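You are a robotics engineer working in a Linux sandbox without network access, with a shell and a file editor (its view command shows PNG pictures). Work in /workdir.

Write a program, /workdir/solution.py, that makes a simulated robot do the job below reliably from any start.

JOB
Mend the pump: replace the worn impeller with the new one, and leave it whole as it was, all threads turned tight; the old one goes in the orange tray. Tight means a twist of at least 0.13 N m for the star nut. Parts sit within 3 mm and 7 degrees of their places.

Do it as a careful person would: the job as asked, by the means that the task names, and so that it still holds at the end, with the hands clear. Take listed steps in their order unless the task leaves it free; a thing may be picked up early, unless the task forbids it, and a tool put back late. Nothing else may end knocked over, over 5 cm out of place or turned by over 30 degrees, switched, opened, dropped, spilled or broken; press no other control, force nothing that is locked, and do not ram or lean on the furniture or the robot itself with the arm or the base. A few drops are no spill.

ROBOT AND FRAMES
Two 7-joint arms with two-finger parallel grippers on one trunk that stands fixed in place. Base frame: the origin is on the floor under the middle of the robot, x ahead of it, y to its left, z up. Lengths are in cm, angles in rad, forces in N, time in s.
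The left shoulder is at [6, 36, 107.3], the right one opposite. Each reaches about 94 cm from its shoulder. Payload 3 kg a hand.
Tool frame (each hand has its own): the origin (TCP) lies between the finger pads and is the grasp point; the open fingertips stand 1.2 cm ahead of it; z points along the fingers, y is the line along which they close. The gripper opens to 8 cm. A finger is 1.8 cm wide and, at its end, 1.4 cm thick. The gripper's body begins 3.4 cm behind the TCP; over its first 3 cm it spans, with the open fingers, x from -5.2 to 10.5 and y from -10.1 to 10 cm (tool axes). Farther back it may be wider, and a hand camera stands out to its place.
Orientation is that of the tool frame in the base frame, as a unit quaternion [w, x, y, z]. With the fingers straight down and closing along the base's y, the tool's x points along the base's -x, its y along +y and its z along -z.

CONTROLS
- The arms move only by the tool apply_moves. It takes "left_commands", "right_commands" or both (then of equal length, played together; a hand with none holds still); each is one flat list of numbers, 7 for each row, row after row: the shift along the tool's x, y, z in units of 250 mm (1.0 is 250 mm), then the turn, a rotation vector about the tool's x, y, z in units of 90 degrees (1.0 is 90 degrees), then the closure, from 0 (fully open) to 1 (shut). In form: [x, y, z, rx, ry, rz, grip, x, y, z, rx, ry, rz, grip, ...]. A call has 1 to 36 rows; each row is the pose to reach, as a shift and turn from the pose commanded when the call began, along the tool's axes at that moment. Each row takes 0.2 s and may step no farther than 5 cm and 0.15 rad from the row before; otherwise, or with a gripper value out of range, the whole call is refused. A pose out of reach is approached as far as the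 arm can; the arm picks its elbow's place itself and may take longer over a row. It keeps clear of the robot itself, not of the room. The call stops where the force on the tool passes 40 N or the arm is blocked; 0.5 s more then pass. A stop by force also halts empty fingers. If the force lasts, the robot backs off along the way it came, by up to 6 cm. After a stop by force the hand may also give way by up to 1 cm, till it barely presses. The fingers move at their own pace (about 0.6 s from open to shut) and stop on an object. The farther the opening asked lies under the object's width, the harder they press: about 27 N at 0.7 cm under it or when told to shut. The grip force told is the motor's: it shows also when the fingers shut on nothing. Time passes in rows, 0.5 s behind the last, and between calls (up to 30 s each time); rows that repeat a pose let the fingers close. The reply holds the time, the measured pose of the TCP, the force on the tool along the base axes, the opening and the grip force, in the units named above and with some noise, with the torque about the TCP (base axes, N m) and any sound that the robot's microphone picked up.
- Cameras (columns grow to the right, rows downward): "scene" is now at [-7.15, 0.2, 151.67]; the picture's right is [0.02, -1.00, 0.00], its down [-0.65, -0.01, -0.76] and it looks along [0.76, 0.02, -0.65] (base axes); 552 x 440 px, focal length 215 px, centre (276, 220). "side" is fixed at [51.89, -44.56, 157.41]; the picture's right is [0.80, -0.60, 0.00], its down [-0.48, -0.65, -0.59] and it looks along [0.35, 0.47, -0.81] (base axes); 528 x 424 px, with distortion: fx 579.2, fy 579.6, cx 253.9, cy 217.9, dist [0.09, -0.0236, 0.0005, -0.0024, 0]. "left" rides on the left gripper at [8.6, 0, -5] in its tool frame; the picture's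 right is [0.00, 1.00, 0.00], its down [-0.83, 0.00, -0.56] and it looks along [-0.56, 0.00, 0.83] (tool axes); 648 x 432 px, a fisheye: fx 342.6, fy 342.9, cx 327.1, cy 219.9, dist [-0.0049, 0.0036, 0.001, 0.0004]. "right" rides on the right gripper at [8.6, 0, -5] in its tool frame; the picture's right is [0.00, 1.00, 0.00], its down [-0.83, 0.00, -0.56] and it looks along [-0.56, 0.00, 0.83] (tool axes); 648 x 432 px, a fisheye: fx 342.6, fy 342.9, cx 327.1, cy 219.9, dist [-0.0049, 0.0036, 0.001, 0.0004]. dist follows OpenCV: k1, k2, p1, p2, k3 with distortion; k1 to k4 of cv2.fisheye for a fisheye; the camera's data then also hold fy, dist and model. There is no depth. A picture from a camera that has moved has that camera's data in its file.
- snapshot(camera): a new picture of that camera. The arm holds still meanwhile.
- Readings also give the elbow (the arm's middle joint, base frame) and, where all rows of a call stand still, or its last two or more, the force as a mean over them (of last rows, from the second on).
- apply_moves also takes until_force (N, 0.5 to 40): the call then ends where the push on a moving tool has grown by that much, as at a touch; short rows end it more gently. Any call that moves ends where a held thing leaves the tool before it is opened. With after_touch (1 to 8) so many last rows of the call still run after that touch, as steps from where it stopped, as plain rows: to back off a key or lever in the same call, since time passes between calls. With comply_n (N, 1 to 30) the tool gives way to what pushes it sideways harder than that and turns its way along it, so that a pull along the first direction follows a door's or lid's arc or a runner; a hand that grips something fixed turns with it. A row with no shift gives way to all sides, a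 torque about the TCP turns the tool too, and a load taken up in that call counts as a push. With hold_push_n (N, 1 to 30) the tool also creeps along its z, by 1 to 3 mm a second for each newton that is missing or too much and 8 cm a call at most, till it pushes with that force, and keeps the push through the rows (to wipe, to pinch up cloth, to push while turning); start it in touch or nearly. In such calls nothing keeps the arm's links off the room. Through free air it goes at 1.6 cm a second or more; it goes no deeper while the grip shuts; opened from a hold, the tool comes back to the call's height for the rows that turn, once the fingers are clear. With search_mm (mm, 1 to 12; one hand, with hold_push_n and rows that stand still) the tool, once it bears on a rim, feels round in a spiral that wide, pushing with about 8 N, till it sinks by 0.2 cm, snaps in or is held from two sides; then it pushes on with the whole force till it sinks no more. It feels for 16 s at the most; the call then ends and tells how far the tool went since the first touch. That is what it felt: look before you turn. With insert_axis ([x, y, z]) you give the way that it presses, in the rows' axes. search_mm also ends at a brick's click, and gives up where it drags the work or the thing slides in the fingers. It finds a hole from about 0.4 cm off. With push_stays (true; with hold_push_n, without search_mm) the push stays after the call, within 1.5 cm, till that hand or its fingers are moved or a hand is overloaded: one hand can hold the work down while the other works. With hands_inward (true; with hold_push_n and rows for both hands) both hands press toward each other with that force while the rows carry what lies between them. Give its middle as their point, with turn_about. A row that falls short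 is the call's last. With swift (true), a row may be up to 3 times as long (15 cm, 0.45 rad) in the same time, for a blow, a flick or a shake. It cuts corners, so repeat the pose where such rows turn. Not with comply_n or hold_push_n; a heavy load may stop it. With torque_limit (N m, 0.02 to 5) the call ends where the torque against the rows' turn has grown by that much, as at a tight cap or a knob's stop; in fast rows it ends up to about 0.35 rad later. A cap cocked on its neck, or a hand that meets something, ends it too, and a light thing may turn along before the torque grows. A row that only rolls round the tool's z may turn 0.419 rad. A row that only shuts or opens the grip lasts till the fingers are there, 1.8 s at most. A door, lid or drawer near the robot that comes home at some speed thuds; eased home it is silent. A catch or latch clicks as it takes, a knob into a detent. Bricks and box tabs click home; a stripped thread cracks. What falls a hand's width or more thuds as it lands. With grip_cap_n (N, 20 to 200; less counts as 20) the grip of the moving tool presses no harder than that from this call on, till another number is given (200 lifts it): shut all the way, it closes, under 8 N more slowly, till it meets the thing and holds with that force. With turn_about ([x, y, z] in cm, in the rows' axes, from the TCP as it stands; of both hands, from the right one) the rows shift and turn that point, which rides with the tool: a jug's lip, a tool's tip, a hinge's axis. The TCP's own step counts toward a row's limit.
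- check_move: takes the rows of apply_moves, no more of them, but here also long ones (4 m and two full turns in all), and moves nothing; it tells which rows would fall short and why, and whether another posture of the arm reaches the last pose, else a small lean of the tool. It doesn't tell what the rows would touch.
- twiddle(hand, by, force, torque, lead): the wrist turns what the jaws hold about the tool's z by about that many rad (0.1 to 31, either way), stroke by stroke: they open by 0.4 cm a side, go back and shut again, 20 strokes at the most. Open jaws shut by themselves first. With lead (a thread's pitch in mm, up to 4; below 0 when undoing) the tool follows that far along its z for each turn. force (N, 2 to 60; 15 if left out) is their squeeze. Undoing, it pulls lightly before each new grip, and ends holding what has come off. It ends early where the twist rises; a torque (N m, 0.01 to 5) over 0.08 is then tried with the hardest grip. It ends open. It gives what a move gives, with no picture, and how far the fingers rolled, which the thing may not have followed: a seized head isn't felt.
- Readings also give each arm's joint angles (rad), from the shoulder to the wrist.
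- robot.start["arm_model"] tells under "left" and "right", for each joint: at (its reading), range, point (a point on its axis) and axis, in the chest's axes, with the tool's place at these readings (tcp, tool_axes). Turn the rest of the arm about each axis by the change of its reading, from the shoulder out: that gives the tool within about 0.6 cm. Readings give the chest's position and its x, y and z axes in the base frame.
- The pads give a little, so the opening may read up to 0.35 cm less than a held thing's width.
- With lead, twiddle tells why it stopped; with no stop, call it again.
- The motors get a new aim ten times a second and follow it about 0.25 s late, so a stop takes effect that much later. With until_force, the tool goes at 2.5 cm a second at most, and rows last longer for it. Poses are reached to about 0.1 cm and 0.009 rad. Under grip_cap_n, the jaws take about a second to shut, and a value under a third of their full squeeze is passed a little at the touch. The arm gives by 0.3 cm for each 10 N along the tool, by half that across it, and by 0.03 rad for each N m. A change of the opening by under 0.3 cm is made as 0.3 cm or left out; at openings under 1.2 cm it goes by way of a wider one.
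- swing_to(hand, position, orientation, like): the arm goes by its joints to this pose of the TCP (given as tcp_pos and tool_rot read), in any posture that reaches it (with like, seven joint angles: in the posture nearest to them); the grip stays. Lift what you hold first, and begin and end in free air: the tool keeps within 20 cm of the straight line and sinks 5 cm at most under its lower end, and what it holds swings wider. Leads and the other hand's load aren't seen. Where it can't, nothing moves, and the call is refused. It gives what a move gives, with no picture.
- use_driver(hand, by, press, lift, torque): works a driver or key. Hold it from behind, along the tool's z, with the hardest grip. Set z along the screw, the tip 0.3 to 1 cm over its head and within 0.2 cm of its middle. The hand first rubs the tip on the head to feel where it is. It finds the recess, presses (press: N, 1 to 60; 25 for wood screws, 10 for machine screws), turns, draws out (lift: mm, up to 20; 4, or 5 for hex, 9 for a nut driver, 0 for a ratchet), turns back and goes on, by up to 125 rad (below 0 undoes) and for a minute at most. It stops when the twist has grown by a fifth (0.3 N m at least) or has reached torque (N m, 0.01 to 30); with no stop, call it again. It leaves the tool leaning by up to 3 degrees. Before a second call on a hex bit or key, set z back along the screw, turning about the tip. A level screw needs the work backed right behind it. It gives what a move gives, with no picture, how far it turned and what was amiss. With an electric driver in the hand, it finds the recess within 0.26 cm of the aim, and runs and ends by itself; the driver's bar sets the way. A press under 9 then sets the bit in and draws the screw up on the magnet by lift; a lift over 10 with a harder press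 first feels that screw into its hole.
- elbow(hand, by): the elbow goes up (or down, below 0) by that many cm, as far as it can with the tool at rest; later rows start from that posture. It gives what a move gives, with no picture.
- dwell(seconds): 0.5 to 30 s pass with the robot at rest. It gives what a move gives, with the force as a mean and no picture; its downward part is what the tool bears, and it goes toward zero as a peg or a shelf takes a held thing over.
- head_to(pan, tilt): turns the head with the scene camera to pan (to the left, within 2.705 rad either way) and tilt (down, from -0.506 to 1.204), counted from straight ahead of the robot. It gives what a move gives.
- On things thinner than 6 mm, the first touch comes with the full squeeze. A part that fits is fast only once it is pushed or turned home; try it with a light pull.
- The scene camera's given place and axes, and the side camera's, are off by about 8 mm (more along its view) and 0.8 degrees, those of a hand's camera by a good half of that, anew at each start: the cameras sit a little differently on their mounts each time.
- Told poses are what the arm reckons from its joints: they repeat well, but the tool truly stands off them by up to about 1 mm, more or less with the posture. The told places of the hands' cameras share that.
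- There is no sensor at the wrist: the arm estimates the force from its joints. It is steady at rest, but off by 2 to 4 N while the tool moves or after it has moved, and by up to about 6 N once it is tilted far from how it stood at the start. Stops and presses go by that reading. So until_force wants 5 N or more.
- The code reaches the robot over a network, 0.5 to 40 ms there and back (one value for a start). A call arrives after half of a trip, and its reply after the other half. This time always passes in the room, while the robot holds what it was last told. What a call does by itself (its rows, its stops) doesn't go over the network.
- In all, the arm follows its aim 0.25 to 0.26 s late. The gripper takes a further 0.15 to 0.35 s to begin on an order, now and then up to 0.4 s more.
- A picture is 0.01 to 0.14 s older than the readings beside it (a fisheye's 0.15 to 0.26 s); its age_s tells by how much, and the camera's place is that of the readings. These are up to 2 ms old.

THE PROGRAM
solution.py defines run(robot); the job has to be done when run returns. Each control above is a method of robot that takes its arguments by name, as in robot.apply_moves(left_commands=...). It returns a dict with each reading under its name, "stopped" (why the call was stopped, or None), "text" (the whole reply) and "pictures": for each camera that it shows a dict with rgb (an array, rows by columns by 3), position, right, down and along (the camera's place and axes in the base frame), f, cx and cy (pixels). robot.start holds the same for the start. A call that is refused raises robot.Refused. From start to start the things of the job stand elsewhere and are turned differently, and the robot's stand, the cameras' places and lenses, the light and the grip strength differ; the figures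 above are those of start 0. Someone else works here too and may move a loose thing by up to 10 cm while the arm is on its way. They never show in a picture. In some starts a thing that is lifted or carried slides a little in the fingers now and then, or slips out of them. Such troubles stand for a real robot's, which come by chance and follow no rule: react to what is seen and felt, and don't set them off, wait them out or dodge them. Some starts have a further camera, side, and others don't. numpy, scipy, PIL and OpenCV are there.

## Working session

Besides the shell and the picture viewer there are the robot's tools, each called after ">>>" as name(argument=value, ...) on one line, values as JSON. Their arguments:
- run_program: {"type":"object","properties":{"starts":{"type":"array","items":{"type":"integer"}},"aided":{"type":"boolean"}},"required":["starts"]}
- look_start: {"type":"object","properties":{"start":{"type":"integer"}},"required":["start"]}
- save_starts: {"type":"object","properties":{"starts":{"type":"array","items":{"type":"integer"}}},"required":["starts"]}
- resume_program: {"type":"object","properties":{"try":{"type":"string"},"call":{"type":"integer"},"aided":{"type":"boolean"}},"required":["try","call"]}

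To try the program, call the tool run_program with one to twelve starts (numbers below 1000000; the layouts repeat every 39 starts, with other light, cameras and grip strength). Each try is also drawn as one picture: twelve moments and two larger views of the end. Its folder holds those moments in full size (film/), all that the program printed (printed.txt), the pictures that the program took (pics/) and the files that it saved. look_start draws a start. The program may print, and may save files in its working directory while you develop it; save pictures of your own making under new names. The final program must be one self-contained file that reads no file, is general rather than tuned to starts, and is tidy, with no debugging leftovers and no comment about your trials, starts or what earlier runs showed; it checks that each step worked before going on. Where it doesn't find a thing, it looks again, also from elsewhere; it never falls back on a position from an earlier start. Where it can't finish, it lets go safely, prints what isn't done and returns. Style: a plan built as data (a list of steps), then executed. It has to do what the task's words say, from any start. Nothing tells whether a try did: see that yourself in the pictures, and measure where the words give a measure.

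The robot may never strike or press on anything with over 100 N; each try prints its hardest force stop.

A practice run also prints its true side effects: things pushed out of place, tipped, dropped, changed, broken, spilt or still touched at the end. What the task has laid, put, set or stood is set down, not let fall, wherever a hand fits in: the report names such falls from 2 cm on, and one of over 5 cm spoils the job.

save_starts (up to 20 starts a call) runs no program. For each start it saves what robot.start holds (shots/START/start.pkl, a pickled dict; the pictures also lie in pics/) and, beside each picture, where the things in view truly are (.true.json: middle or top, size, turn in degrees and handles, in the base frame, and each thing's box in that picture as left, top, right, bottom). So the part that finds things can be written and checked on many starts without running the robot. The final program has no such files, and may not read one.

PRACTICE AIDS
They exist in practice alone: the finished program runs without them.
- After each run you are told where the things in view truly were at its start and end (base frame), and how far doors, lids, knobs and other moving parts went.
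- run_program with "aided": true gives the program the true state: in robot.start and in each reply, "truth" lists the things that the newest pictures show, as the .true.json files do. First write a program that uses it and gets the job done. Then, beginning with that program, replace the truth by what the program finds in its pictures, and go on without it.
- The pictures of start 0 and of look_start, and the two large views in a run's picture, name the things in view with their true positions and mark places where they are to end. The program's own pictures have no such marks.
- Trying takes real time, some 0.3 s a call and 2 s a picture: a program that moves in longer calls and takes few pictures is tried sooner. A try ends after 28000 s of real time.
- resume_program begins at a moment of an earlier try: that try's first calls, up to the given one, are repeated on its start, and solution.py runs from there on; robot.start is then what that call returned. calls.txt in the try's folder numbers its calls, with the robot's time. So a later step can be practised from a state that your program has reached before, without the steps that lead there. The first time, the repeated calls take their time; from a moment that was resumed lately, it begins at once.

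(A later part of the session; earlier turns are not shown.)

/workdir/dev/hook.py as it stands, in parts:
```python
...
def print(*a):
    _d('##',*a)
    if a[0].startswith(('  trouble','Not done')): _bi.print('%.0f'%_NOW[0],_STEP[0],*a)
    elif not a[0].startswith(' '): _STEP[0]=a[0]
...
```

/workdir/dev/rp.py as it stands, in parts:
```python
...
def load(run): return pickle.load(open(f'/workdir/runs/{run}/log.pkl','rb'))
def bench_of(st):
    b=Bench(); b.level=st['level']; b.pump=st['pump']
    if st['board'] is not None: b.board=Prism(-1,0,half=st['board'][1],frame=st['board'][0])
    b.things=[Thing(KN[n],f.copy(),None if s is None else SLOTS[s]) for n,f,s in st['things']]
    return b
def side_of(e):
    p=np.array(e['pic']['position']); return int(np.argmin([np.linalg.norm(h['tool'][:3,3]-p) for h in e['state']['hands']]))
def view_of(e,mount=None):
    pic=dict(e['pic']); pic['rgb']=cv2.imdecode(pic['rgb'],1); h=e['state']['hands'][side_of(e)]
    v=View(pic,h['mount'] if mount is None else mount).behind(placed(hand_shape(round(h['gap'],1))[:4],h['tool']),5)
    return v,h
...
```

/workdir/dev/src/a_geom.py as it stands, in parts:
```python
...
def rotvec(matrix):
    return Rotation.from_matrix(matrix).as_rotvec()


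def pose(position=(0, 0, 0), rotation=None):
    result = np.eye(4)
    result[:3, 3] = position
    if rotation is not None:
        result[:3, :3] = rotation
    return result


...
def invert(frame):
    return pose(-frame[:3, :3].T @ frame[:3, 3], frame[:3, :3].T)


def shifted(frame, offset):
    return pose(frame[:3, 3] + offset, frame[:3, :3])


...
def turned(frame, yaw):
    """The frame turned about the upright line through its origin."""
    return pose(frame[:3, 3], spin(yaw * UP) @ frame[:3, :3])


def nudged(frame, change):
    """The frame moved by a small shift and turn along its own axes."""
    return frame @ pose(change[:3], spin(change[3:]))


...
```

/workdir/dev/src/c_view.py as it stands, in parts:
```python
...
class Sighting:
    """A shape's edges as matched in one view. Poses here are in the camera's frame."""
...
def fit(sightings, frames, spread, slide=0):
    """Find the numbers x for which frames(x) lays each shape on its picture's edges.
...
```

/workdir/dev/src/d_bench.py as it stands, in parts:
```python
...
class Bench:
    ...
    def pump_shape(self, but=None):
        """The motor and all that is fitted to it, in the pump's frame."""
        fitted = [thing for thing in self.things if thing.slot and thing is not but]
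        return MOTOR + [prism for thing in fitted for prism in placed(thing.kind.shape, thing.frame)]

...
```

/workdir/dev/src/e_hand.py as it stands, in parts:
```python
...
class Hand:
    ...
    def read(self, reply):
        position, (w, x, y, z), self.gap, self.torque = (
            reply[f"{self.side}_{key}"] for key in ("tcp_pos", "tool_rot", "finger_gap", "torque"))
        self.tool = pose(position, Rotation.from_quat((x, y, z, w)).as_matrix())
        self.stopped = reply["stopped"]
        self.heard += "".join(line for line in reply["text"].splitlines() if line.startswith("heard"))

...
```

```bash
cd /workdir/dev/src; cat g_job.py; cat ../hook.py ../build.sh
```

```text
# ------------------------------------------------------------------ the work

TIGHT = 0.2


class Job:
    """The steps of the job. Each looks at how things stand, so that it can be repeated."""

    def __init__(self, robot):
        self.robot = robot
        self.bench = Bench()
        self.hands = self.left, self.right = Hand(robot, "left"), Hand(robot, "right")

    # Getting about and looking.

    def travel(self, hand, goal, opening=None):
        start, end = route(self.bench, hand, goal)
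        if opening is None or abs(opening - hand.opening) < 0.1:
            hand.move(start, end, goal)
            return
        if start[2, 3] > hand.tool[2, 3] + 0.1:
            hand.move(start)
        hand.opening = opening
        hand.move(end, goal)
        hand.jaws(opening)

    def use(self, hand):
        """Get the other hand out of the way, and this one's camera ready."""
        for other in self.hands:
            if other is not hand and apart(other.tool, other.rest) > 2:
                self.travel(other, raised(other.tool, max(self.bench.level + 16 - other.tool[2, 3], 0)))
                self.travel(other, other.rest)
        if not hand.calibrated:
            self.calibrate(hand)

    def look(self, hand):
        """Take a picture and note what it shows of the loose things and of the hand's load."""
        view = hand.look()
        if hand.load:
            self.measure_load(hand, view)
            view = view.behind(placed(hand.load.kind.shape, hand.tool @ hand.load.frame), 8)
        self.bench.update(view, hand.load and hand.load.kind)
        return view

    def measure_load(self, hand, view):
        load = hand.load

        def moved(x):
            return pose(x[:3], spin(x[3:])) @ load.frame

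        x, (share,) = fit([Sighting(view, load.kind.shape)],
                          lambda x: [invert(view.camera) @ hand.tool @ moved(x)],
                          (0.15, 0.05, 0.03, 0.003, 0.01, 0.03), slide=14)
        hand.firm = hand.firm and share > 0.3 and abs(x[0]) < 0.2
        if hand.firm:
            load.frame = moved(x)

    def approach(self, hand, choose, height, seen=lambda view: None, opening=None):
        """Hover over the tool pose that choose gives, until a look from there bears it out."""
        tool = choose()
        for _ in range(4):
            if tool is None:
                raise Trouble("the hand has no way to get there")
            self.travel(hand, raised(tool, height), opening)
            seen(self.look(hand))
            tool, before = choose(), tool
            if tool is not None and apart(tool, before) < 0.7 and np.allclose(
                    tool[:3, :3], before[:3, :3], atol=0.25):
                hand.move(raised(tool, height))
                return tool
        raise Trouble("things keep changing")

    def overview(self, hand, offset=(0, 0), yaw=0.0, height=31):
        return hand.within_reach(downward(
            apply(self.bench.board.frame, (offset[0] - 2.5, offset[1], height)), yaw))

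    def round_the_pump(self, hand):
        """Tool poses that show the pump from three sides."""
        above = self.bench.pump[:3, 3] + 9.3 * UP
        middle = hand.middle_roll(self.bench.pump)
        return [hand.within_reach(downward(above, middle + hand.outward * radians(turn))
                                  @ pose((0, aside, 0)))
                for turn, aside in ((95, -2.5), (-5, 3.5), (-105, -2.5))]

    # Finding things.

    def find_board(self):
        views = [View(self.robot.start["pictures"][name]) for name in ("left", "right", "scene")]
        pans = [0.0, 0.5, -0.5]
        while views or pans:
            if not views:
                self.robot.head_to(pan=pans.pop(0), tilt=0.7)
                views = [View(self.robot.snapshot(camera="scene")["pictures"]["scene"])]
            self.bench.board = find_board(views.pop(0), self.bench.level)
            if self.bench.board:
                self.right.move(self.right.rest)
                return
        raise Trouble("the job board is not to be seen")

    def find_pump(self):
        bench, hand = self.bench, self.left
        for offset in ((0, 0), (-4, 10), (-4, -10)):
            hand.move(self.overview(hand, offset))
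            view = hand.look()
            bench.board = find_board(view, bench.level) or bench.board
            if bench.find_pump(copy.copy(view)):
                bench.update(view)
                return
        bench.pump = None
        raise Trouble("the pump is not to be seen")

    def touch_board(self):
        """Feel the board's height with the shut fingers."""
        bench, hand = self.bench, self.left
        tool = self.approach(hand, lambda: placing(
            bench, hand, Thing(KEEPER, invert(grasp(KEEPER, pose(), 0, 0))),
            bench.free_spots(KEEPER, [hand])), 6, opening=0)
        if hand.feel(raised(tool, -5), 0.4) < 0.3:
            raise Trouble("the fingers do not meet the board")
        touch = hand.tool
        hand.move(raised(touch, 0.6))
        if hand.feel(raised(touch, -0.8), 0.1) < 0.3:
            raise Trouble("the fingers do not meet the board again")
        rise = hand.tool[2, 3] - 1.2 - bench.level
        bench.level += rise
        bench.pump = raised(bench.pump, rise)
        for thing in bench.things:
            thing.frame = raised(thing.frame, 0 if thing.slot else rise)

    def calibrate(self, hand):
        """Find how the hand's camera sits on its mount, and with the first hand the pump's pose."""
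        bench, sightings = self.bench, []
        for tool in self.round_the_pump(hand)[::-1] + [self.overview(hand)]:
            self.travel(hand, tool, opening=8)
            sightings.append(Sighting(hand.look(), bench.pump_shape()))
        mount, pump = np.eye(4), bench.pump
        unsure = 0.03 if self.left.calibrated else 1.0
        spread = [0.4] * 3 + [0.01] * 3 + [unsure, unsure, 0.05 * unsure] + [0.03] * 3 * len(sightings)

        def moved(x):
            return nudged(mount, x[:6]), turned(shifted(pump, (x[6], x[7], 0)), x[8])

        def frames(x):
            camera, frame = moved(x)
            return [invert(sighting.view.told @ camera) @ shifted(frame, slack)
                    for sighting, slack in zip(sightings, x[9:].reshape(-1, 3))]

        for slide in (35, 8):
            x, shares = fit(sightings, frames, spread, slide)
            mount, pump = moved(x)
        if np.mean(shares) < 0.52:
            raise Trouble("the pictures of the pump do not agree")
        if not self.left.calibrated:
            bench.things = [thing for thing in bench.things if thing.slot]
        hand.mount, hand.calibrated, bench.pump = mount, True, pump

    def take_stock(self):
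        """Look from one place after another until every thing is accounted for."""
        bench, hand = self.bench, self.left
        self.use(hand)
        lookouts = [self.overview(hand), *self.round_the_pump(hand)]
        lookouts += [self.overview(hand, (x, y), radians(yaw), 18)
                     for x, y, yaw in ((2, 18, 0), (8, 8, -150), (8, -8, -150), (2, -16, 0))]
        for tool in lookouts:
            self.travel(hand, tool, opening=8)
            view = self.look(hand)
            for slot, kind in itertools.product(SLOTS, bench.missing()):
                if kind in slot.kinds and kind in bench.missing() and not bench.in_slot(slot) \
                        and tool[2, 3] < bench.level + 15:
                    bench.things += filter(None, [bench.in_its_slot(view, kind, slot)])
            if not bench.missing():
                return
        raise Trouble(f"the {bench.missing()[0].name} is not to be seen")

    def find(self, kind):
        """The loose thing of a kind that is nearest to the pump."""
        if not self.bench.loose(kind):
            raise Trouble(f"the {kind.name} is not on the board")
        return min(self.bench.loose(kind), key=lambda thing: apart(thing.frame, self.bench.pump))

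    # Handling parts.

    def pick(self, hand, thing, targets):
        """Grasp a thing in a way that suits the targets, and lift it clear."""
        bench, kind = self.bench, thing.kind
        self.use(hand)
        tool = self.approach(hand, lambda: picking(bench, hand, thing, targets), HOVER,
                             lambda view: bench.locate(view, thing), kind.width + PLAY)
        if hand.feel(tool, 0.5, force=8) > 0.25:
            raise Trouble(f"the fingers met something above the {kind.name}")
        hand.move(tool)
        hand.jaws(0)
        if not hand.holds(kind):
            raise Trouble(f"the fingers missed the {kind.name}")
        frame = invert(hand.tool) @ bench.where(thing)
        frame[1, 3] = 0
        if thing.slot and hand.feel(raised(hand.tool, thing.slot.pin + 0.8), 0.3, force=14) > 0.4:
            raise Trouble(f"the {kind.name} does not come off")
        bench.things.remove(thing)
        hand.load, hand.firm = Thing(kind, frame), True
        hand.move(raised(hand.tool, 0 if thing.slot else 1.5))

    def fetch(self, thing, targets):
        """Pick a thing up with a hand that can take it to a target, by way of the other if need be."""
        bench = self.bench
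        for handed_on in (False, True):
            for hand in self.hands:
                if picking(bench, hand, thing, targets) is not None:
                    self.pick(hand, thing, targets)
                    return hand
            spots = bench.free_spots(thing.kind, self.hands)
            able = [hand for hand in self.hands if picking(bench, hand, thing, spots) is not None]
            if handed_on or not able:
                raise Trouble(f"neither hand can take the {thing.kind.name} there")
            self.pick(able[0], thing, spots)
            thing = self.set_down(able[0], lambda: bench.free_spots(thing.kind, self.hands))

    def let_go(self, hand, thing):
        """Open the fingers round what they hold, which is now this thing, and look at it."""
        hand.load = None
        self.bench.things.append(thing)
        hand.jaws(thing.kind.width + PLAY)
        hand.move(raised(hand.tool, HOVER))
        self.bench.locate(self.look(hand), thing)
        return thing

    def set_down(self, hand, spots, seen=lambda view: None):
        """Stand the hand's load on the best of the places that spots gives."""
        bench, load = self.bench, hand.load
        tool = self.approach(hand, lambda: placing(bench, hand, load, spots()), 3, seen)
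        if hand.feel(raised(tool, 0.5), 0.5) < 0.15:
            hand.feel(raised(tool, -1), 0.15)
        if abs(hand.tool[2, 3] - tool[2, 3]) > 0.9:
            raise Trouble(f"the {load.kind.name} does not come to stand")
        frame = hand.tool @ load.frame
        return self.let_go(hand, Thing(load.kind, upright((*frame[:2, 3], bench.floor(frame)),
                                                         heading(frame))))

    def park(self, hand):
        kind = hand.load.kind
        self.set_down(hand, lambda: self.bench.free_spots(kind, [hand]))

    def insert(self, hand, slot):
        """Slide the hand's load onto its shaft or studs."""
        bench, load = self.bench, hand.load
        for search_mm in (2, 3, 4):
            tool = self.approach(hand, lambda: placing(bench, hand, load, [bench.pump @ slot.seat]),
                                 slot.pin + 1, bench.refit_pump)
            if not hand.firm:
                raise Trouble(f"the {load.kind.name} has slid in the fingers")
            home = raised(tool, slot.thread)
            for force in (6, 8):
                if hand.tool[2, 3] > home[2, 3] + 0.2:
                    hand.feel(raised(home, -0.4), 0.2, force)
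            if hand.tool[2, 3] > home[2, 3] + 0.2:
                hand.play([(np.eye(4), 0)] * 2, hold_push_n=6, search_mm=search_mm,
                          insert_axis=(-UP @ hand.tool[:3, :3]).tolist())
            if hand.tool[2, 3] < home[2, 3] + 0.25 and (not slot.snaps or self.snap(hand, home)):
                return self.let_go(hand, Thing(load.kind, raised(slot.seat, slot.thread), slot))
        raise Trouble(f"the {load.kind.name} does not go on")

    def snap(self, hand, home):
        """Push the hand's load home; True once it is heard to snap in."""
        hand.heard = ""
        for force in (23, 30):
            hand.feel(raised(home, -1.4), 0.1, force)
            if "snap" in hand.heard:
                return True
        return False

    def reach_nut(self, nut, way):
        """Bring the open fingers round a nut on its stud; gives that pose and the stroke."""
        bench, hand = self.bench, self.left
        self.use(hand)
        self.approach(hand, lambda: stroke(bench, hand, nut, way)[0], HOVER,
                      lambda view: bench.locate(view, nut), NUT.width + PLAY)
        tool, angle = stroke(bench, hand, nut, way)
        hand.jaws(STROKE_OPENING)
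        hand.move(raised(tool, 2.5))
        if hand.feel(tool, 0.4, force=8) > 0.25:
            raise Trouble("the fingers met something above the nut")
        return tool, angle

    def spin_nut(self, tool, angle, turns, **options):
        """Turn the nut between the fingers stroke by stroke; False if that was stopped."""
        hand = self.left
        for _ in range(math.ceil(turns * math.tau / abs(3 * angle))):
            hand.move(tool)
            steps = hand.turn(angle, 4)
            rows = [(step, 1.2) for step in steps] + [(step, STROKE_OPENING) for step in steps[::-1]]
            if not hand.play(rows * 3, swift=True, **options):
                hand.jaws(STROKE_OPENING)
                return False
        return True

    # The steps.

    def unscrew(self, nut):
        tool, angle = self.reach_nut(nut, 1)
        on_thread = nut.frame[2, 3] - nut.slot.seat[2, 3] < nut.slot.thread / 2
        turns = nut.slot.thread / THREAD_PITCH + 0.6 if on_thread else 2
        if not self.spin_nut(tool, angle, turns):
            raise Trouble(f"the nut does not turn: {self.left.stopped}")
        nut.frame = raised(nut.slot.seat, nut.slot.thread)

    def take_off(self, slot):
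        thing = self.bench.in_slot(slot)
        if thing:
            if slot.thread:
                self.unscrew(thing)
            self.park(self.fetch(thing, self.bench.free_spots(thing.kind, [self.left])))

    def discard(self):
        bench = self.bench
        worn = next((thing for thing in bench.things if thing.kind is WORN), None) or self.find(WORN)
        tray = self.find(TRAY)
        if worn.slot or bench.floor(worn.frame) == bench.level:
            def see_tray(view):
                bench.locate(view, tray)

            worn = self.set_down(self.fetch(worn, bench.tray_spots()), bench.tray_spots, see_tray)
        if bench.floor(worn.frame) == bench.level:
            raise Trouble("the worn impeller is not in the tray")

    def put_on(self, slot):
        bench = self.bench

        def is_on(thing):
            return thing and thing.frame[2, 3] - slot.seat[2, 3] < slot.thread + 0.25

        thing = bench.in_slot(slot)
        if not is_on(thing):
            thing = thing or self.find(slot.kinds[0])
            if not is_on(self.insert(self.fetch(thing, [bench.pump @ slot.seat]), slot)):
                raise Trouble(f"the {thing.kind.name} is not home")

    def screw_on(self, slot):
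        """Put a nut on its stud and run it down until it bears on the housing."""
        self.put_on(slot)
        nut = self.bench.in_slot(slot)
        tool, angle = self.reach_nut(nut, -1)
        if self.spin_nut(tool, angle, slot.thread / THREAD_PITCH + 4, torque_limit=0.3):
            raise Trouble("the nut does not come to bear")
        nut.frame = slot.seat
        self.left.move(raised(self.left.tool, HOVER))
        self.bench.locate(self.look(self.left), nut)
        if nut.frame[2, 3] - slot.seat[2, 3] > slot.thread / 2:
            raise Trouble("the nut has not gone down")

    def tighten(self, slot):
        """Turn a nut by short strokes until it holds the twist that makes it tight."""
        hand = self.left
        if not self.bench.in_slot(slot):
            self.screw_on(slot)
        tool, angle = self.reach_nut(self.bench.in_slot(slot), -1)
        for attempt in range(8):
            hand.move(turned(tool, angle * (0.1 + 0.15 * (attempt % 3))))
            hand.jaws(0)
            hand.play([(step, 0) for step in hand.turn(radians(-20), 8)[1:]])
            held = hand.twist()
            hand.jaws(STROKE_OPENING)
            twist = held - hand.twist()
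            if twist >= TIGHT:
                print(f"  it holds a twist of {twist:.2f} N m")
                return
            if twist < TIGHT / 4:
                self.spin_nut(tool, angle, 3, torque_limit=0.3)
        raise Trouble("the nut does not come tight")

    def check(self):
        """See that the housing and the nuts sit home, and the worn impeller is in the tray."""
        bench, hand = self.bench, self.left
        self.take_stock()
        self.discard()
        self.use(hand)
        self.travel(hand, self.round_the_pump(hand)[0], opening=8)
        view = self.look(hand)
        for slot in (HOUSING_SLOT, *NUT_SLOTS):
            thing = bench.in_slot(slot)
            if not thing:
                raise Trouble(f"the {slot.kinds[0].name} is not on the pump")
            bench.locate(view, thing)

    def free_hands(self):
        """Open fingers that squeeze something in place, and set down what is carried."""
        for hand in self.hands:
            if hand.load:
                self.park(hand)
            elif hand.gap > hand.opening + 0.3:
                hand.jaws(hand.gap + 0.5)

    def recover(self):
        self.free_hands()
        if self.left.calibrated:
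            self.take_stock()

    def withdraw(self):
        self.free_hands()
        for hand in self.hands:
            if self.bench.pump is not None:
                self.travel(hand, raised(hand.tool, max(self.bench.level + 16 - hand.tool[2, 3], 0)))
            hand.move(hand.rest)


# ------------------------------------------------------------------ the plan

ATTEMPTS = 6
NUTS = list(enumerate(NUT_SLOTS, 1))
PLAN = [
    ("find the job board", Job.find_board),
    ("find the pump", Job.find_pump),
    ("feel the board's height", Job.touch_board),
    ("find the loose things", Job.take_stock),
    *[(f"take off star nut {number}", Job.take_off, slot) for number, slot in NUTS],
    ("take off the housing", Job.take_off, HOUSING_SLOT),
    ("pull off the keeper", Job.take_off, KEEPER_SLOT),
    ("put the worn impeller in the tray", Job.discard),
    ("put on the new impeller", Job.put_on, IMPELLER_SLOT),
    ("press on the keeper", Job.put_on, KEEPER_SLOT),
    ("put on the housing", Job.put_on, HOUSING_SLOT),
    *[(f"screw on star nut {number}", Job.screw_on, slot) for number, slot in NUTS],
    *[(f"tighten star nut {number}", Job.tighten, slot) for number, slot in NUTS],
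    ("check the work", Job.check),
]


def attempt(robot, action, *arguments):
    """Run an action; True if it went without trouble."""
    try:
        action(*arguments)
        return True
    except (Trouble, robot.Refused) as trouble:
        print(f"  trouble: {trouble}")
        return False


def run(robot):
    job = Job(robot)
    for index, (title, step, *arguments) in enumerate(PLAN):
        print(title)
        for failed in range(ATTEMPTS):
            if (not failed or attempt(robot, job.recover)) and attempt(robot, step, job, *arguments):
                break
        else:
            print("Not done:", "; ".join(title for title, *_ in PLAN[index:]))
            break
    attempt(robot, job.withdraw)


# ======================================================================= DEV HOOK
import pickle as _pk, time as _tm, traceback as _tb, builtins as _bi, sys as _sy
cv2.setNumThreads(1)
_LOG=[]; _NOW=[0.0]; _PIC=[0]; _TRUTH=[[]]; _T0=_tm.time()
_dbg=open('debug.txt','w')
def _d(*a): _bi.print('%7.1f'%_NOW[0],*a,file=_dbg); _dbg.flush()
def print(*a):
    _d('##',*a)
    if a[0].startswith(('  trouble','Not done')): _bi.print('%.0f'%_NOW[0],_STEP[0],*a)
    elif not a[0].startswith(' '): _STEP[0]=a[0]
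_STEP=['']
def _r(x,n=2): return np.round(np.asarray(x,float),n).tolist()
class _Spy:
    def __init__(s,robot): s._r=robot; s.start=robot.start; s.Refused=robot.Refused
    def __getattr__(s,name):
        f=getattr(s._r,name)
        def g(**kw):
            r=f(**kw); e=dict(name=name,truth=r.get('truth'),t=r.get('time_s',_NOW[0]),step=_STEP[0]); _NOW[0]=e['t']
            if r.get('truth'): _TRUTH[0]=r['truth']
            for k in r:
                if k.endswith(('tcp_pos','tool_rot','finger_gap','_force','torque','angles')): e[k]=r[k]
            if name=='snapshot':
                e['pic']=dict(r['pictures'][kw['camera']]); _d('pic',len(_LOG)+1)
                e['pic']['rgb']=cv2.imencode('.png',e['pic']['rgb'])[1]; e['state']=_state()
            if name=='apply_moves':
                h='left' if 'left_commands' in kw else 'right'; R=Rotation.from_quat(np.roll(r[h+'_tool_rot'],-1)).as_matrix()
                heard=[l for l in r['text'].split('\n') if l.startswith('heard')]
                _d('  %d %s n%d'%(len(_LOG)+1,h[0],len(kw[h+'_commands'])//7),_r(r[h+'_tcp_pos']),'yaw %.0f lean %.0f'%(math.degrees(heading(R)),math.degrees(math.acos(min(1,-R[2,2])))),'gap',r[h+'_finger_gap'],'F',_r(r[h+'_force'],1),{k:v for k,v in kw.items() if not k.endswith(('commands','axis'))} or '',r['stopped'] or '',*heard)
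                e['stopped']=r['stopped']; e['heard']=heard; e['kw']=kw
                if 'search_mm' in kw: _d('      ',r['text'][-420:].replace('\n',' | '))
            _LOG.append(e); return r
        return g
_JOB=[None]
def _state():
    j=_JOB[0]; b=j.bench
    th=lambda t: t and (t.kind.name,t.frame.copy(),SLOTS.index(t.slot) if t.slot else None)
    return dict(level=b.level,pump=b.pump,board=b.board and (b.board.frame,b.board.half),things=[th(t) for t in b.things],
                hands=[dict(tool=h.tool,gap=h.gap,opening=h.opening,mount=h.mount,cal=h.calibrated,load=th(h.load),firm=h.firm) for h in j.hands])
_init=Job.__init__
def _ji(self,robot): _init(self,robot); _JOB[0]=self
Job.__init__=_ji
_fit=fit
def fit(sightings,frames,spread,slide=0):
    x,sh=_fit(sightings,frames,spread,slide)
    f=_sy._getframe(1); who=f.f_code.co_name
    if who=='fit_standing': who=f.f_back.f_code.co_name
    _d('    fit',who,_r(x[:9],3),_r(sh)); return x,sh
_upd=Bench.update; _LAST=['']
def _u(self,*a,**k):
    _upd(self,*a,**k); s=' '.join('%s(%.0f,%.0f)'%(t.kind.name[:4],*t.frame[:2,3]) for t in self.things if not t.slot)
    if s!=_LAST[0]: _d('    things',s)
    _LAST[0]=s
Bench.update=_u
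_run=run
def run(robot):
    try: _run(_Spy(robot))
    except Exception: _bi.print(_tb.format_exc()[-900:]); _d(_tb.format_exc())
    finally:
        _pk.dump(dict(log=_LOG,start={k:v for k,v in robot.start.items() if k!='pictures'},state=_state()),open('log.pkl','wb'))
        _bi.print('end t=%.0f real=%.0f cpu=%.0f rss=%d'%(_NOW[0],_tm.time()-_T0,_tm.process_time(),__import__('resource').getrusage(0).ru_maxrss//1024))
#!/bin/bash
cd /workdir; cat dev/src/*.py > solution.py; [ "$1" = clean ] || cat dev/hook.py >> solution.py; [ -n "$2" ] && cat $2 >> solution.py; python3 -m py_compile solution.py && wc -l solution.py
```

```bash
cd /workdir; head -70 runs/017_start57/debug.txt | cut -c1-200; cat dev/f.sh dev/rp.py
```

```text
    0.0 ## find the job board
    1.8   1 r n5 [45.01, -37.99, 105.27] yaw -0 lean 0 gap 8.02 F [1.6, -0.5, 0.0]  
    1.8 ## find the pump
    4.0   2 l n8 [71.6, 0.87, 105.95] yaw -0 lean 0 gap 8.02 F [0.2, -1.1, -0.3]  
    4.0 pic 3
    4.0     fit find_pump [0.283, 0.067, 0.001, 0.003] [0.59]
    4.0     fit find_pump [0.28, -0.088, 0.0, -0.069] [0.49]
    4.0     fit find_pump [0.275, 0.12, 0.0, 0.069] [0.51]
    4.0     things oran(83,-14) new (71,-19)
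    4.0 ## feel the board's height
    9.9   4 l n13 [76.82, 11.05, 82.5] yaw -70 lean 0 gap 0.0 F [0.1, -1.7, 0.5]  
   10.7   5 l n1 [76.83, 11.05, 82.51] yaw -70 lean 0 gap 0.0 F [0.1, -1.8, 0.5]  
   10.7 pic 6
   12.3   7 l n3 [76.74, 11.07, 82.38] yaw -70 lean 0 gap 0.0 F [-0.3, -1.7, 0.3]  
   16.4   8 l n20 [76.74, 11.02, 76.33] yaw -70 lean 0 gap 0.0 F [-0.8, -1.3, 0.3] {'until_force': 6} stopped in row 18 (left hand): the force on the tool changed by as much as was asked; the commande
   17.5   9 l n3 [76.73, 11.02, 76.91] yaw -70 lean 0 gap 0.0 F [0.8, -1.0, 0.3]  
   20.1   10 l n14 [76.77, 11.03, 76.31] yaw -70 lean 0 gap 0.0 F [0.7, -0.9, 1.5] {'until_force': 6} stopped in row 10 (left hand): the force on the tool changed by as much as was asked; the commande
   20.1 ## find the loose things
   21.5   11 l n4 [76.72, 11.08, 82.06] yaw -70 lean 0 gap 0.0 F [0.4, -1.1, 0.6]  
   25.7   12 l n18 [76.53, 3.58, 89.05] yaw -176 lean 0 gap 7.94 F [-0.6, 0.1, 0.1]  
   26.4   13 l n1 [76.53, 3.58, 89.06] yaw -176 lean 0 gap 7.94 F [-0.5, 0.0, 0.2]  
   26.4 pic 14
   30.7   15 l n18 [78.53, 2.66, 88.95] yaw -76 lean 0 gap 7.94 F [-0.6, -1.3, 0.0]  
   30.7 pic 16
   35.0   17 l n18 [76.86, -0.76, 89.07] yaw 24 lean 0 gap 7.94 F [0.5, -1.0, 1.6]  
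   35.0 pic 18
   37.7   19 l n10 [71.43, 1.05, 106.03] yaw 0 lean 0 gap 7.94 F [-1.0, -0.9, -0.1]  
   37.7 pic 20
   37.7     fit calibrate [-0.085, -0.325, 0.451, -0.019, -0.0, -0.001, 0.361, -0.134, -0.002] [0.4, 0.41, 0.39, 0.65]
   37.7     fit calibrate [0.038, 0.176, 0.415, 0.005, -0.003, 0.002, 0.048, -0.052, -0.001] [0.5, 0.5, 0.43, 0.79]
   47.7   21 l n5 [71.47, 1.22, 105.98] yaw -0 lean 0 gap 7.94 F [0.4, -0.4, -0.6]  
   47.7 pic 22
   47.7     things oran(83,-14) new (72,-19)
   47.7 ## take off star nut 1
   52.8   23 l n20 [74.26, -2.05, 90.27] yaw -146 lean 0 gap 2.93 F [0.0, -0.6, 2.1]  
   54.5   24 l n6 [74.64, -2.54, 88.04] yaw -168 lean 0 gap 2.93 F [0.2, -1.4, 1.6]  
   55.3   25 l n1 [74.64, -2.54, 88.05] yaw -168 lean 0 gap 2.93 F [0.2, -1.4, 1.6]  
   55.3 pic 26
   55.3     fit refit_pump [0.061, 0.117, 0.0, -0.001] [0.51]
   55.3     fit in_its_slot [0.016, -0.044, -0.305, -0.0] [0.57]
   58.3   27 l n3 [74.71, -2.38, 88.08] yaw -168 lean 0 gap 2.93 F [-0.7, 0.3, 0.6]  
   59.5   28 l n1 [74.71, -2.39, 88.07] yaw -168 lean 0 gap 2.43 F [-0.6, 0.3, 0.5]  
   60.7   29 l n3 [74.76, -2.37, 86.51] yaw -168 lean 0 gap 2.43 F [-0.4, -1.1, 1.2]  
   62.6   30 l n7 [74.74, -2.44, 83.94] yaw -168 lean 0 gap 2.43 F [0.6, -0.8, 0.9] {'until_force': 8} 
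   63.8   31 l n3 [74.77, -2.35, 84.06] yaw -168 lean 0 gap 2.43 F [0.2, -0.8, 0.1]  
   72.5   32 l n30 [74.69, -2.39, 83.97] yaw -169 lean 0 gap 2.39 F [-0.4, -0.6, 0.6] {'swift': True} 
   73.6   33 l n3 [74.8, -2.37, 84.11] yaw -167 lean 0 gap 2.39 F [0.2, -0.1, 0.7]  
   82.6   34 l n30 [74.74, -2.37, 84.06] yaw -168 lean 0 gap 2.39 F [0.8, -0.8, 0.0] {'swift': True} 
   83.7   35 l n3 [74.74, -2.48, 84.04] yaw -167 lean 0 gap 2.39 F [1.0, -0.8, 1.0]  
   92.9   36 l n30 [74.7, -2.45, 84.03] yaw -168 lean 0 gap 2.51 F [0.1, -0.5, 1.2] {'swift': True} 
   94.0   37 l n3 [74.81, -2.38, 83.97] yaw -167 lean 0 gap 2.51 F [-0.5, 1.3, 0.6]  
  102.5   38 l n30 [74.86, -2.34, 84.05] yaw -168 lean 0 gap 2.43 F [0.0, -1.3, 0.7] {'swift': True} 
  103.7   39 l n3 [74.64, -2.47, 83.98] yaw -168 lean 1 gap 2.43 F [1.2, -1.6, 0.1]  
  112.4   40 l n30 [74.63, -2.43, 83.95] yaw -168 lean 0 gap 2.43 F [0.2, 0.1, 0.6] {'swift': True} 
  113.6   41 l n3 [74.73, -2.38, 84.03] yaw -167 lean 0 gap 2.43 F [-0.2, -0.8, 0.6]  
  122.9   42 l n30 [74.74, -2.51, 84.04] yaw -168 lean 0 gap 2.43 F [-0.1, 0.3, 0.9] {'swift': True} 
  124.1   43 l n3 [74.71, -2.29, 83.98] yaw -167 lean 0 gap 2.47 F [0.9, -2.4, -0.5]  
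  133.0   44 l n30 [74.72, -2.26, 83.98] yaw -168 lean 0 gap 2.47 F [0.6, -2.8, 0.9] {'swift': True} 
  134.2   45 l n3 [74.74, -2.42, 84.0] yaw -167 lean 0 gap 2.43 F [0.8, -1.4, 0.1]  
  143.1   46 l n30 [74.68, -2.53, 84.03] yaw -168 lean 0 gap 2.51 F [0.3, -0.7, 0.0] {'swift': True} 
  144.2   47 l n3 [74.81, -2.34, 84.01] yaw -167 lean 0 gap 2.51 F [1.7, -1.2, 0.0]  
  153.2   48 l n30 [74.72, -2.37, 84.01] yaw -168 lean 0 gap 2.43 F [-0.6, -0.9, 0.3] {'swift': True} 
  154.8   49 l n3 [74.76, -2.28, 87.15] yaw -167 lean 0 gap 2.43 F [1.0, -0.4, 1.3]  
  158.0   50 l n13 [74.8, -2.4, 88.32] yaw -100 lean 0 gap 2.93 F [0.1, -0.5, -0.3]  
  158.7   51 l n1 [74.8, -2.4, 88.32] yaw -100 lean 0 gap 2.93 F [0.1, -0.6, -0.3]  
  158.7 pic 52
  158.7     fit refit_pump [-0.054, 0.073, 0.0, 0.012] [0.5]
  158.7     fit in_its_slot [-0.036, 0.002, 0.155, -0.0] [0.58]
  161.6   53 l n3 [74.67, -2.39, 88.51] yaw -100 lean 0 gap 2.93 F [-0.2, -1.1, -0.2]  
  163.7   54 l n8 [74.68, -2.35, 84.54] yaw -100 lean 0 gap 2.93 F [0.2, -1.5, 0.1] {'until_force': 8} 
#!/bin/bash
# f.sh run from to [grep -v pattern]
awk -v a=$2 -v b=$3 '$1>=a && $1<=b' /workdir/runs/$1/debug.txt | sed 's/ lean 0//; s/stopped in row \([0-9]*\) ([a-z]* hand): the force on the tool changed.*/STOP\1/; s/stopped in row \([0-9]*\) ([a-z]* hand): the torque grew.*/TORQUE\1/; s/{.swift.: True, .torque_limit.: 0.3}/SW/; s/{.until_force.: \([0-9]*\)}/UF\1/' | grep -vE "${4:- pic }" | cut -c1-${5:-150}
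import glob,pickle,sys,time,os
for _f in sorted(glob.glob('/workdir/dev/src/*.py')): exec(compile(open(_f).read(),_f,'exec'))
cv2.setNumThreads(1)
KN={k.name:k for k in KINDS}
def load(run): return pickle.load(open(f'/workdir/runs/{run}/log.pkl','rb'))
def bench_of(st):
    b=Bench(); b.level=st['level']; b.pump=st['pump']
    if st['board'] is not None: b.board=Prism(-1,0,half=st['board'][1],frame=st['board'][0])
    b.things=[Thing(KN[n],f.copy(),None if s is None else SLOTS[s]) for n,f,s in st['things']]
    return b
def side_of(e):
    p=np.array(e['pic']['position']); return int(np.argmin([np.linalg.norm(h['tool'][:3,3]-p) for h in e['state']['hands']]))
def view_of(e,mount=None):
    pic=dict(e['pic']); pic['rgb']=cv2.imdecode(pic['rgb'],1); h=e['state']['hands'][side_of(e)]
    v=View(pic,h['mount'] if mount is None else mount).behind(placed(hand_shape(round(h['gap'],1))[:4],h['tool']),5)
    return v,h
def draw(v,shapes,img=None,z=1,col=(0,255,0)):
    img=cv2.resize(v.rgb.astype(np.uint8),None,fx=z,fy=z,interpolation=cv2.INTER_CUBIC) if img is None else img
    for shape,frame in shapes:
        s=Sighting(v,shape); px=s.outline(invert(v.camera)@frame)
        for p in px: cv2.circle(img,tuple(np.round((p+.5)*z-.5).astype(int)),0 if z<2 else 1,col,-1)
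    return img
def save(name,img): cv2.imwrite('/workdir/dev/'+name,img[...,::-1])
def tile(ims,n):
    h=max(i.shape[0] for i in ims); w=max(i.shape[1] for i in ims)
    ims=[np.pad(i,((0,h-i.shape[0]),(0,w-i.shape[1]),(0,0))) for i in ims]
    while len(ims)%n: ims.append(ims[0]*0)
    return np.vstack([np.hstack(ims[i:i+n]) for i in range(0,len(ims),n)])
```

```bash
cd /workdir; for r in runs/017_*; do echo $r; grep -E "fit calibrate" $r/debug.txt | cut -c1-160; awk '/feel the board/{f=1} /find the loose/{f=0} f' $r/debug.txt | grep until_force | cut -c1-170; done
```

```text
runs/017_start39
   39.5     fit calibrate [-0.18, -0.009, 0.162, 0.01, -0.002, -0.003, -0.433, -0.294, -0.001] [0.74, 0.7, 0.7, 0.8]
   39.5     fit calibrate [-0.008, 0.009, 0.002, 0.001, 0.0, -0.001, -0.0, -0.001, 0.001] [0.74, 0.71, 0.7, 0.8]
  532.3     fit calibrate [0.338, 0.066, -0.5, -0.012, 0.003, -0.004, -0.001, -0.12, 0.001] [0.8, 0.77, 0.73, 0.65]
  532.3     fit calibrate [0.015, -0.033, -0.007, -0.002, -0.001, -0.0, 0.0, -0.035, 0.0] [0.79, 0.76, 0.73, 0.66]
   16.9   8 l n20 [73.65, 12.11, 76.26] yaw -40 lean 0 gap 0.0 F [-2.3, 1.2, -1.2] {'until_force': 6} stopped in row 18 (left hand): the force on the tool changed by as m
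   20.7   10 l n14 [73.71, 12.1, 76.27] yaw -40 lean 0 gap 0.0 F [-1.6, 0.1, -1.7] {'until_force': 6} stopped in row 11 (left hand): the force on the tool changed by as m
runs/017_start41
   38.1     fit calibrate [-0.062, 0.177, 0.467, 0.001, 0.003, -0.003, 0.178, -0.026, 0.004] [0.77, 0.76, 0.77, 0.82]
   38.1     fit calibrate [-0.009, 0.003, 0.002, 0.0, 0.001, -0.001, 0.0, -0.001, 0.001] [0.77, 0.76, 0.77, 0.81]
   16.8   8 l n20 [75.81, 21.44, 76.31] yaw -60 lean 0 gap 0.0 F [-0.4, 1.2, 3.4] {'until_force': 6} stopped in row 18 (left hand): the force on the tool changed by as mu
   20.6   10 l n14 [75.79, 21.44, 76.31] yaw -60 lean 0 gap 0.0 F [-0.6, -0.1, 2.5] {'until_force': 6} stopped in row 11 (left hand): the force on the tool changed by as 
runs/017_start42
   39.5     fit calibrate [0.467, 0.351, -0.764, 0.004, 0.011, 0.001, -0.158, 0.822, -0.003] [0.73, 0.73, 0.71, 0.81]
   39.5     fit calibrate [-0.012, 0.007, -0.004, 0.0, 0.001, -0.001, -0.0, 0.002, 0.001] [0.73, 0.73, 0.71, 0.81]
   18.3   8 l n20 [80.19, 21.28, 76.34] yaw -50 lean 0 gap 0.0 F [1.2, 0.6, 2.4] {'until_force': 6} stopped in row 18 (left hand): the force on the tool changed by as muc
   22.1   10 l n14 [80.22, 21.28, 76.32] yaw -50 lean 0 gap 0.0 F [2.7, 1.8, 0.9] {'until_force': 6} stopped in row 11 (left hand): the force on the tool changed by as mu
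runs/017_start44
   39.5     fit calibrate [-0.251, 0.025, 0.429, -0.002, 0.004, -0.002, 0.057, -0.122, 0.001] [0.75, 0.77, 0.75, 0.83]
   39.5     fit calibrate [-0.012, 0.0, 0.003, -0.0, 0.001, -0.001, 0.0, -0.001, 0.001] [0.75, 0.77, 0.75, 0.82]
   18.5   8 l n20 [80.93, 31.33, 76.36] yaw -60 lean 0 gap 0.0 F [0.3, -0.7, 2.7] {'until_force': 6} stopped in row 18 (left hand): the force on the tool changed by as mu
   22.2   10 l n14 [80.9, 31.32, 76.36] yaw -60 lean 0 gap 0.0 F [-0.2, -2.3, 1.6] {'until_force': 6} stopped in row 10 (left hand): the force on the tool changed by as m
runs/017_start46
   37.8     fit calibrate [0.265, -0.184, 0.598, -0.013, 0.005, 0.003, 0.246, 0.441, -0.005] [0.72, 0.72, 0.75, 0.82]
   37.8     fit calibrate [-0.01, -0.009, 0.032, -0.001, 0.001, -0.0, 0.0, 0.005, 0.001] [0.76, 0.75, 0.76, 0.83]
   17.3   8 l n20 [76.83, 20.6, 76.36] yaw -70 lean 0 gap 0.0 F [-0.6, 0.3, 0.7] {'until_force': 6} stopped in row 17 (left hand): the force on the tool changed by as muc
   20.8   10 l n14 [76.84, 20.6, 76.36] yaw -70 lean 0 gap 0.0 F [-1.2, 0.0, 1.0] {'until_force': 6} stopped in row 9 (left hand): the force on the tool changed by as muc
runs/017_start49
   39.4     fit calibrate [-0.466, -0.115, 0.094, -0.002, 0.013, 0.006, -0.208, -0.014, -0.0] [0.73, 0.73, 0.74, 0.83]
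   39.4     fit calibrate [-0.015, -0.002, 0.001, -0.0, 0.001, -0.0, -0.0, 0.001, 0.001] [0.73, 0.72, 0.74, 0.83]
   18.6   8 l n20 [77.84, 21.06, 76.34] yaw -80 lean 0 gap 0.0 F [0.3, -1.7, 1.0] {'until_force': 6} stopped in row 18 (left hand): the force on the tool changed by as mu
   22.5   10 l n15 [77.84, 21.13, 76.34] yaw -80 lean 0 gap 0.0 F [0.9, -1.0, -0.2] {'until_force': 6} stopped in row 11 (left hand): the force on the tool changed by as 
runs/017_start51
   38.3     fit calibrate [-0.494, 0.003, 0.503, 0.004, 0.012, 0.004, -0.122, -0.148, -0.005] [0.71, 0.73, 0.72, 0.79]
   38.3     fit calibrate [-0.031, 0.004, 0.005, 0.0, 0.002, -0.002, 0.001, 0.002, 0.002] [0.71, 0.73, 0.72, 0.8]
  611.3     fit calibrate [0.212, -0.564, -1.452, -0.01, 0.012, -0.005, -0.01, -0.032, 0.0] [0.36, 0.68, 0.55, 0.66]
  611.3     fit calibrate [0.234, 0.038, -0.082, 0.003, -0.007, 0.001, -0.01, 0.008, -0.0] [0.79, 0.74, 0.62, 0.64]
   18.1   8 l n20 [82.54, 21.17, 76.29] yaw -80 lean 0 gap 0.0 F [-0.1, 0.4, -0.2] {'until_force': 6} stopped in row 18 (left hand): the force on the tool changed by as m
   21.6   10 l n14 [82.5, 21.17, 76.27] yaw -80 lean 0 gap 0.0 F [-0.8, 0.6, -1.2] {'until_force': 6} stopped in row 9 (left hand): the force on the tool changed by as mu
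runs/017_start56
   39.5     fit calibrate [0.19, -0.172, -0.221, 0.002, 0.003, 0.001, -0.433, 0.291, -0.004] [0.77, 0.74, 0.76, 0.83]
   39.5     fit calibrate [0.002, -0.0, -0.001, 0.0, -0.0, 0.0, -0.0, 0.0, -0.0] [0.76, 0.74, 0.76, 0.83]
   17.8   8 l n20 [80.27, 21.42, 76.3] yaw -50 lean 0 gap 0.0 F [-2.9, 0.4, 2.0] {'until_force': 6} stopped in row 18 (left hand): the force on the tool changed by as muc
   21.8   10 l n15 [80.25, 21.43, 76.29] yaw -50 lean 0 gap 0.0 F [-0.5, -0.4, 0.8] {'until_force': 6} stopped in row 11 (left hand): the force on the tool changed by as 
runs/017_start57
   37.7     fit calibrate [-0.085, -0.325, 0.451, -0.019, -0.0, -0.001, 0.361, -0.134, -0.002] [0.4, 0.41, 0.39, 0.65]
   37.7     fit calibrate [0.038, 0.176, 0.415, 0.005, -0.003, 0.002, 0.048, -0.052, -0.001] [0.5, 0.5, 0.43, 0.79]
  521.8     fit calibrate [-0.341, 0.143, -0.32, 0.002, -0.002, -0.008, 0.072, -0.006, -0.0] [0.85, 0.85, 0.78, 0.77]
  521.8     fit calibrate [-0.007, -0.004, -0.004, -0.0, 0.0, -0.0, 0.021, -0.001, -0.0] [0.84, 0.85, 0.79, 0.77]
   16.4   8 l n20 [76.74, 11.02, 76.33] yaw -70 lean 0 gap 0.0 F [-0.8, -1.3, 0.3] {'until_force': 6} stopped in row 18 (left hand): the force on the tool changed by as m
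   20.1   10 l n14 [76.77, 11.03, 76.31] yaw -70 lean 0 gap 0.0 F [0.7, -0.9, 1.5] {'until_force': 6} stopped in row 10 (left hand): the force on the tool changed by as m
runs/017_start64
   39.2     fit calibrate [-0.066, -0.412, -0.118, -0.002, 0.001, 0.0, -0.451, -0.018, -0.0] [0.76, 0.74, 0.76, 0.84]
   39.2     fit calibrate [-0.004, -0.006, -0.0, -0.0, 0.0, -0.0, 0.001, 0.0, 0.0] [0.76, 0.75, 0.76, 0.83]
  554.4     fit calibrate [0.606, 0.192, 0.14, -0.01, -0.0, 0.002, -0.007, 0.011, -0.0] [0.74, 0.77, 0.63, 0.64]
  554.4     fit calibrate [0.005, -0.008, 0.002, -0.0, -0.0, -0.0, -0.003, 0.005, -0.0] [0.74, 0.76, 0.63, 0.64]
   18.3   8 l n20 [81.49, 21.53, 76.29] yaw -60 lean 0 gap 0.0 F [0.7, 0.0, 1.5] {'until_force': 6} stopped in row 18 (left hand): the force on the tool changed by as muc
   21.7   10 l n15 [81.55, 21.62, 76.31] yaw -60 lean 0 gap 0.0 F [0.1, -1.4, 1.7] {'until_force': 6} stopped in row 9 (left hand): the force on the tool changed by as mu
```

```bash
cd /workdir; cat > dev/t14.py <<'EOF'
exec(open('/workdir/dev/rp.py').read())
def calib_views(run,side=0):
    L=load(run)['log']; pics=[e for e in L if e['name']=='snapshot' and 'state' in e and side_of(e)==side and e['state']['pump'] is not None and not e['state']['hands'][side]['cal']]
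    pics=pics[-4:]
    b=bench_of(pics[0]['state'])
    return b,[view_of(e,np.eye(4))[0] for e in pics]
def calib(b,views,mount,pump,unsure,slides,verbose=True):
    sightings=[Sighting(v,b.pump_shape()) for v in views]
    spread = [0.4] * 3 + [0.01] * 3 + [unsure, unsure, 0.05 * unsure] + [0.03] * 3 * len(sightings)
    def moved(x):
        return nudged(mount, x[:6]), turned(shifted(pump, (x[6], x[7], 0)), x[8])
    def frames(x):
        camera, frame = moved(x)
        return [invert(s.view.told @ camera) @ shifted(frame, slack) for s, slack in zip(sightings, x[9:].reshape(-1, 3))]
    for slide in slides:
        t=time.process_time()
        x, shares = fit(sightings, frames, spread, slide)
        mount, pump = moved(x)
        if verbose: print(slide,np.round(mount[:3,3],2),np.round(rotvec(mount[:3,:3]),3),np.round(pump[:3,3],2),np.round(shares,2),'%.1f'%(time.process_time()-t))
    return mount,pump,shares
if __name__=='__main__':
    b,views=calib_views(sys.argv[1])
    calib(b,views,np.eye(4),b.pump,1,(35,8,8,8,8))
    for z in (-1,1):
        print(z); calib(b,views,pose((0,0,z)),b.pump,1,(35,8,8))
EOF
python3 dev/t14.py 017_start57
```

```text
35 [-0.09 -0.32  0.45] [-0.019 -0.    -0.001] [77.03  0.97 79.71] [0.4  0.41 0.39 0.65] 4.6
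8 [-0.05 -0.14  0.86] [-0.015 -0.004  0.001] [77.08  0.92 79.71] [0.5  0.5  0.43 0.79] 4.7
8 [-0.04  0.08  1.24] [-0.002 -0.004  0.003] [76.94  0.93 79.71] [0.77 0.77 0.73 0.82] 4.6
8 [-0.04  0.09  1.24] [-0.002 -0.004  0.003] [76.94  0.93 79.71] [0.77 0.77 0.73 0.81] 4.9
8 [-0.04  0.09  1.24] [-0.002 -0.004  0.003] [76.94  0.93 79.71] [0.77 0.77 0.73 0.81] 4.7
-1
35 [-0.47  0.3  -0.41] [-0.006  0.003  0.014] [76.93  0.96 79.71] [0.3  0.29 0.3  0.54] 4.4
8 [-0.02  0.05 -0.08] [-0.011 -0.006  0.029] [76.99  0.89 79.71] [0.35 0.38 0.35 0.57] 4.4
8 [ 0.03 -0.38  0.39] [-0.022 -0.007  0.015] [77.03  0.96 79.71] [0.39 0.39 0.39 0.67] 4.7
1
35 [-0.05  0.09  1.24] [-0.002 -0.004  0.002] [76.94  0.93 79.71] [0.77 0.77 0.73 0.81] 4.6
8 [-0.04  0.09  1.24] [-0.002 -0.004  0.003] [76.94  0.93 79.71] [0.77 0.77 0.73 0.81] 5.7
8 [-0.04  0.09  1.24] [-0.002 -0.004  0.003] [76.94  0.93 79.71] [0.77 0.77 0.73 0.81] 5.4
```

```bash
cd /workdir; cat /tmp/t.py /tmp/t2.py; cp /tmp/t.py dev/tq.py; cp /tmp/t2.py dev/tq2.py; python3 /tmp/t2.py 017_start41 017_start46 017_start39 | cut -c1-170 | head -90
```

```text
import pickle,sys,numpy as np,math
from scipy.spatial.transform import Rotation as R
run,a,b=sys.argv[1],float(sys.argv[2]),float(sys.argv[3])
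L=pickle.load(open(f'/workdir/runs/{run}/log.pkl','rb'))['log']
for i,e in enumerate(L,1):
    if a<=e['t']<=b and 'left_torque' in e:
        M=R.from_quat(np.roll(e['left_tool_rot'],-1)).as_matrix()
        n=len(e['kw']['left_commands'])//7 if 'kw' in e and 'left_commands' in e['kw'] else 0
        print(i,'%.0f'%e['t'],e['name'][:5],'n%d'%n,'yaw %.0f'%math.degrees(math.atan2(-M[0,1],M[1,1])),'gap',e['left_finger_gap'],'gf',e['left_grasp_force'],'Tz',e['left_torque'][2],(e.get('stopped') or '')[:18], [int(t['yaw']) for t in e['truth'] or [] if t['name']=='star nut'])
import pickle,sys,numpy as np,math,glob
from scipy.spatial.transform import Rotation as R
# for each tighten test: grip force, nut rotation in the 20-degree stroke, cumulative rotation, twist measure
for run in sys.argv[1:]:
    L=pickle.load(open(f'/workdir/runs/{run}/log.pkl','rb'))['log']
    def nut(e):
        p=np.array(e['left_tcp_pos']); c=[t for t in e['truth'] or [] if t['name']=='star nut' and np.linalg.norm(np.array(t['centre'][:2])-p[:2])<1]
        return c[0]['yaw'] if c else np.nan
    out={}
    for i,e in enumerate(L):
        if e['name']=='dwell' and L[i-1]['name']=='apply_moves' and L[i-1]['left_grasp_force']>10:
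            a,b,c,d=L[i-2],L[i-1],e,L[i+2]
            out.setdefault(e['step'],[]).append('%.0f:%.0f/%.2f/%.2f'%(nut(a),nut(d)-nut(a),b['left_torque'][2]-d['left_torque'][2],c['left_torque'][2]-d['left_torque'][2])); gf=b['left_grasp_force']
    print(run,'gf',gf)
    for k,v in out.items(): print('  ',k[-5:],len(v),' '.join(v[:9]),'...',v[-1])
017_start41 gf 22.2
   nut 1 25 62:-1/-0.02/0.04 56:0/0.09/-0.02 56:-1/0.18/0.09 56:-1/0.17/0.15 55:0/0.02/-0.01 54:-1/0.13/0.09 54:-1/0.10/0.06 53:0/0.08/0.03 52:-1/0.17/0.13 ... 47:-1/0.33
   nut 2 48 165:-20/0.00/-0.02 -65:-1/0.16/0.15 -66:0/0.14/0.10 -66:-1/0.15/0.08 -67:0/0.10/0.03 -69:0/0.21/0.14 -69:-1/0.16/0.10 -70:0/0.03/0.00 -71:-1/-0.02/0.00 ... -9
017_start46 gf 23.5
   nut 1 36 52:-8/0.14/0.02 41:-3/0.13/0.07 38:0/0.08/-0.02 38:-1/0.01/-0.05 33:-1/0.16/0.08 32:0/0.12/0.04 31:-1/0.08/0.01 30:-1/0.14/0.12 30:-1/0.09/0.04 ... 18:0/0.29/
   nut 2 48 -63:-3/0.17/0.10 -66:-1/0.01/0.00 -75:0/-0.02/-0.04 -75:-1/0.22/0.11 -76:-1/0.13/0.07 -77:0/0.05/-0.02 -79:0/0.07/0.02 -80:0/0.22/0.07 -80:-1/0.08/-0.01 ... -
017_start39 gf 44.2
   nut 1 2 134:-17/0.41/0.19 118:-13/0.45/0.24 ... 118:-13/0.45/0.24
   nut 2 2 -19:-20/0.15/0.10 -38:-15/0.34/0.21 ... -38:-15/0.34/0.21
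   nut 3 3 171:-1/0.30/0.19 170:0/0.11/0.07 170:-1/0.38/0.25 ... 170:-1/0.38/0.25
```

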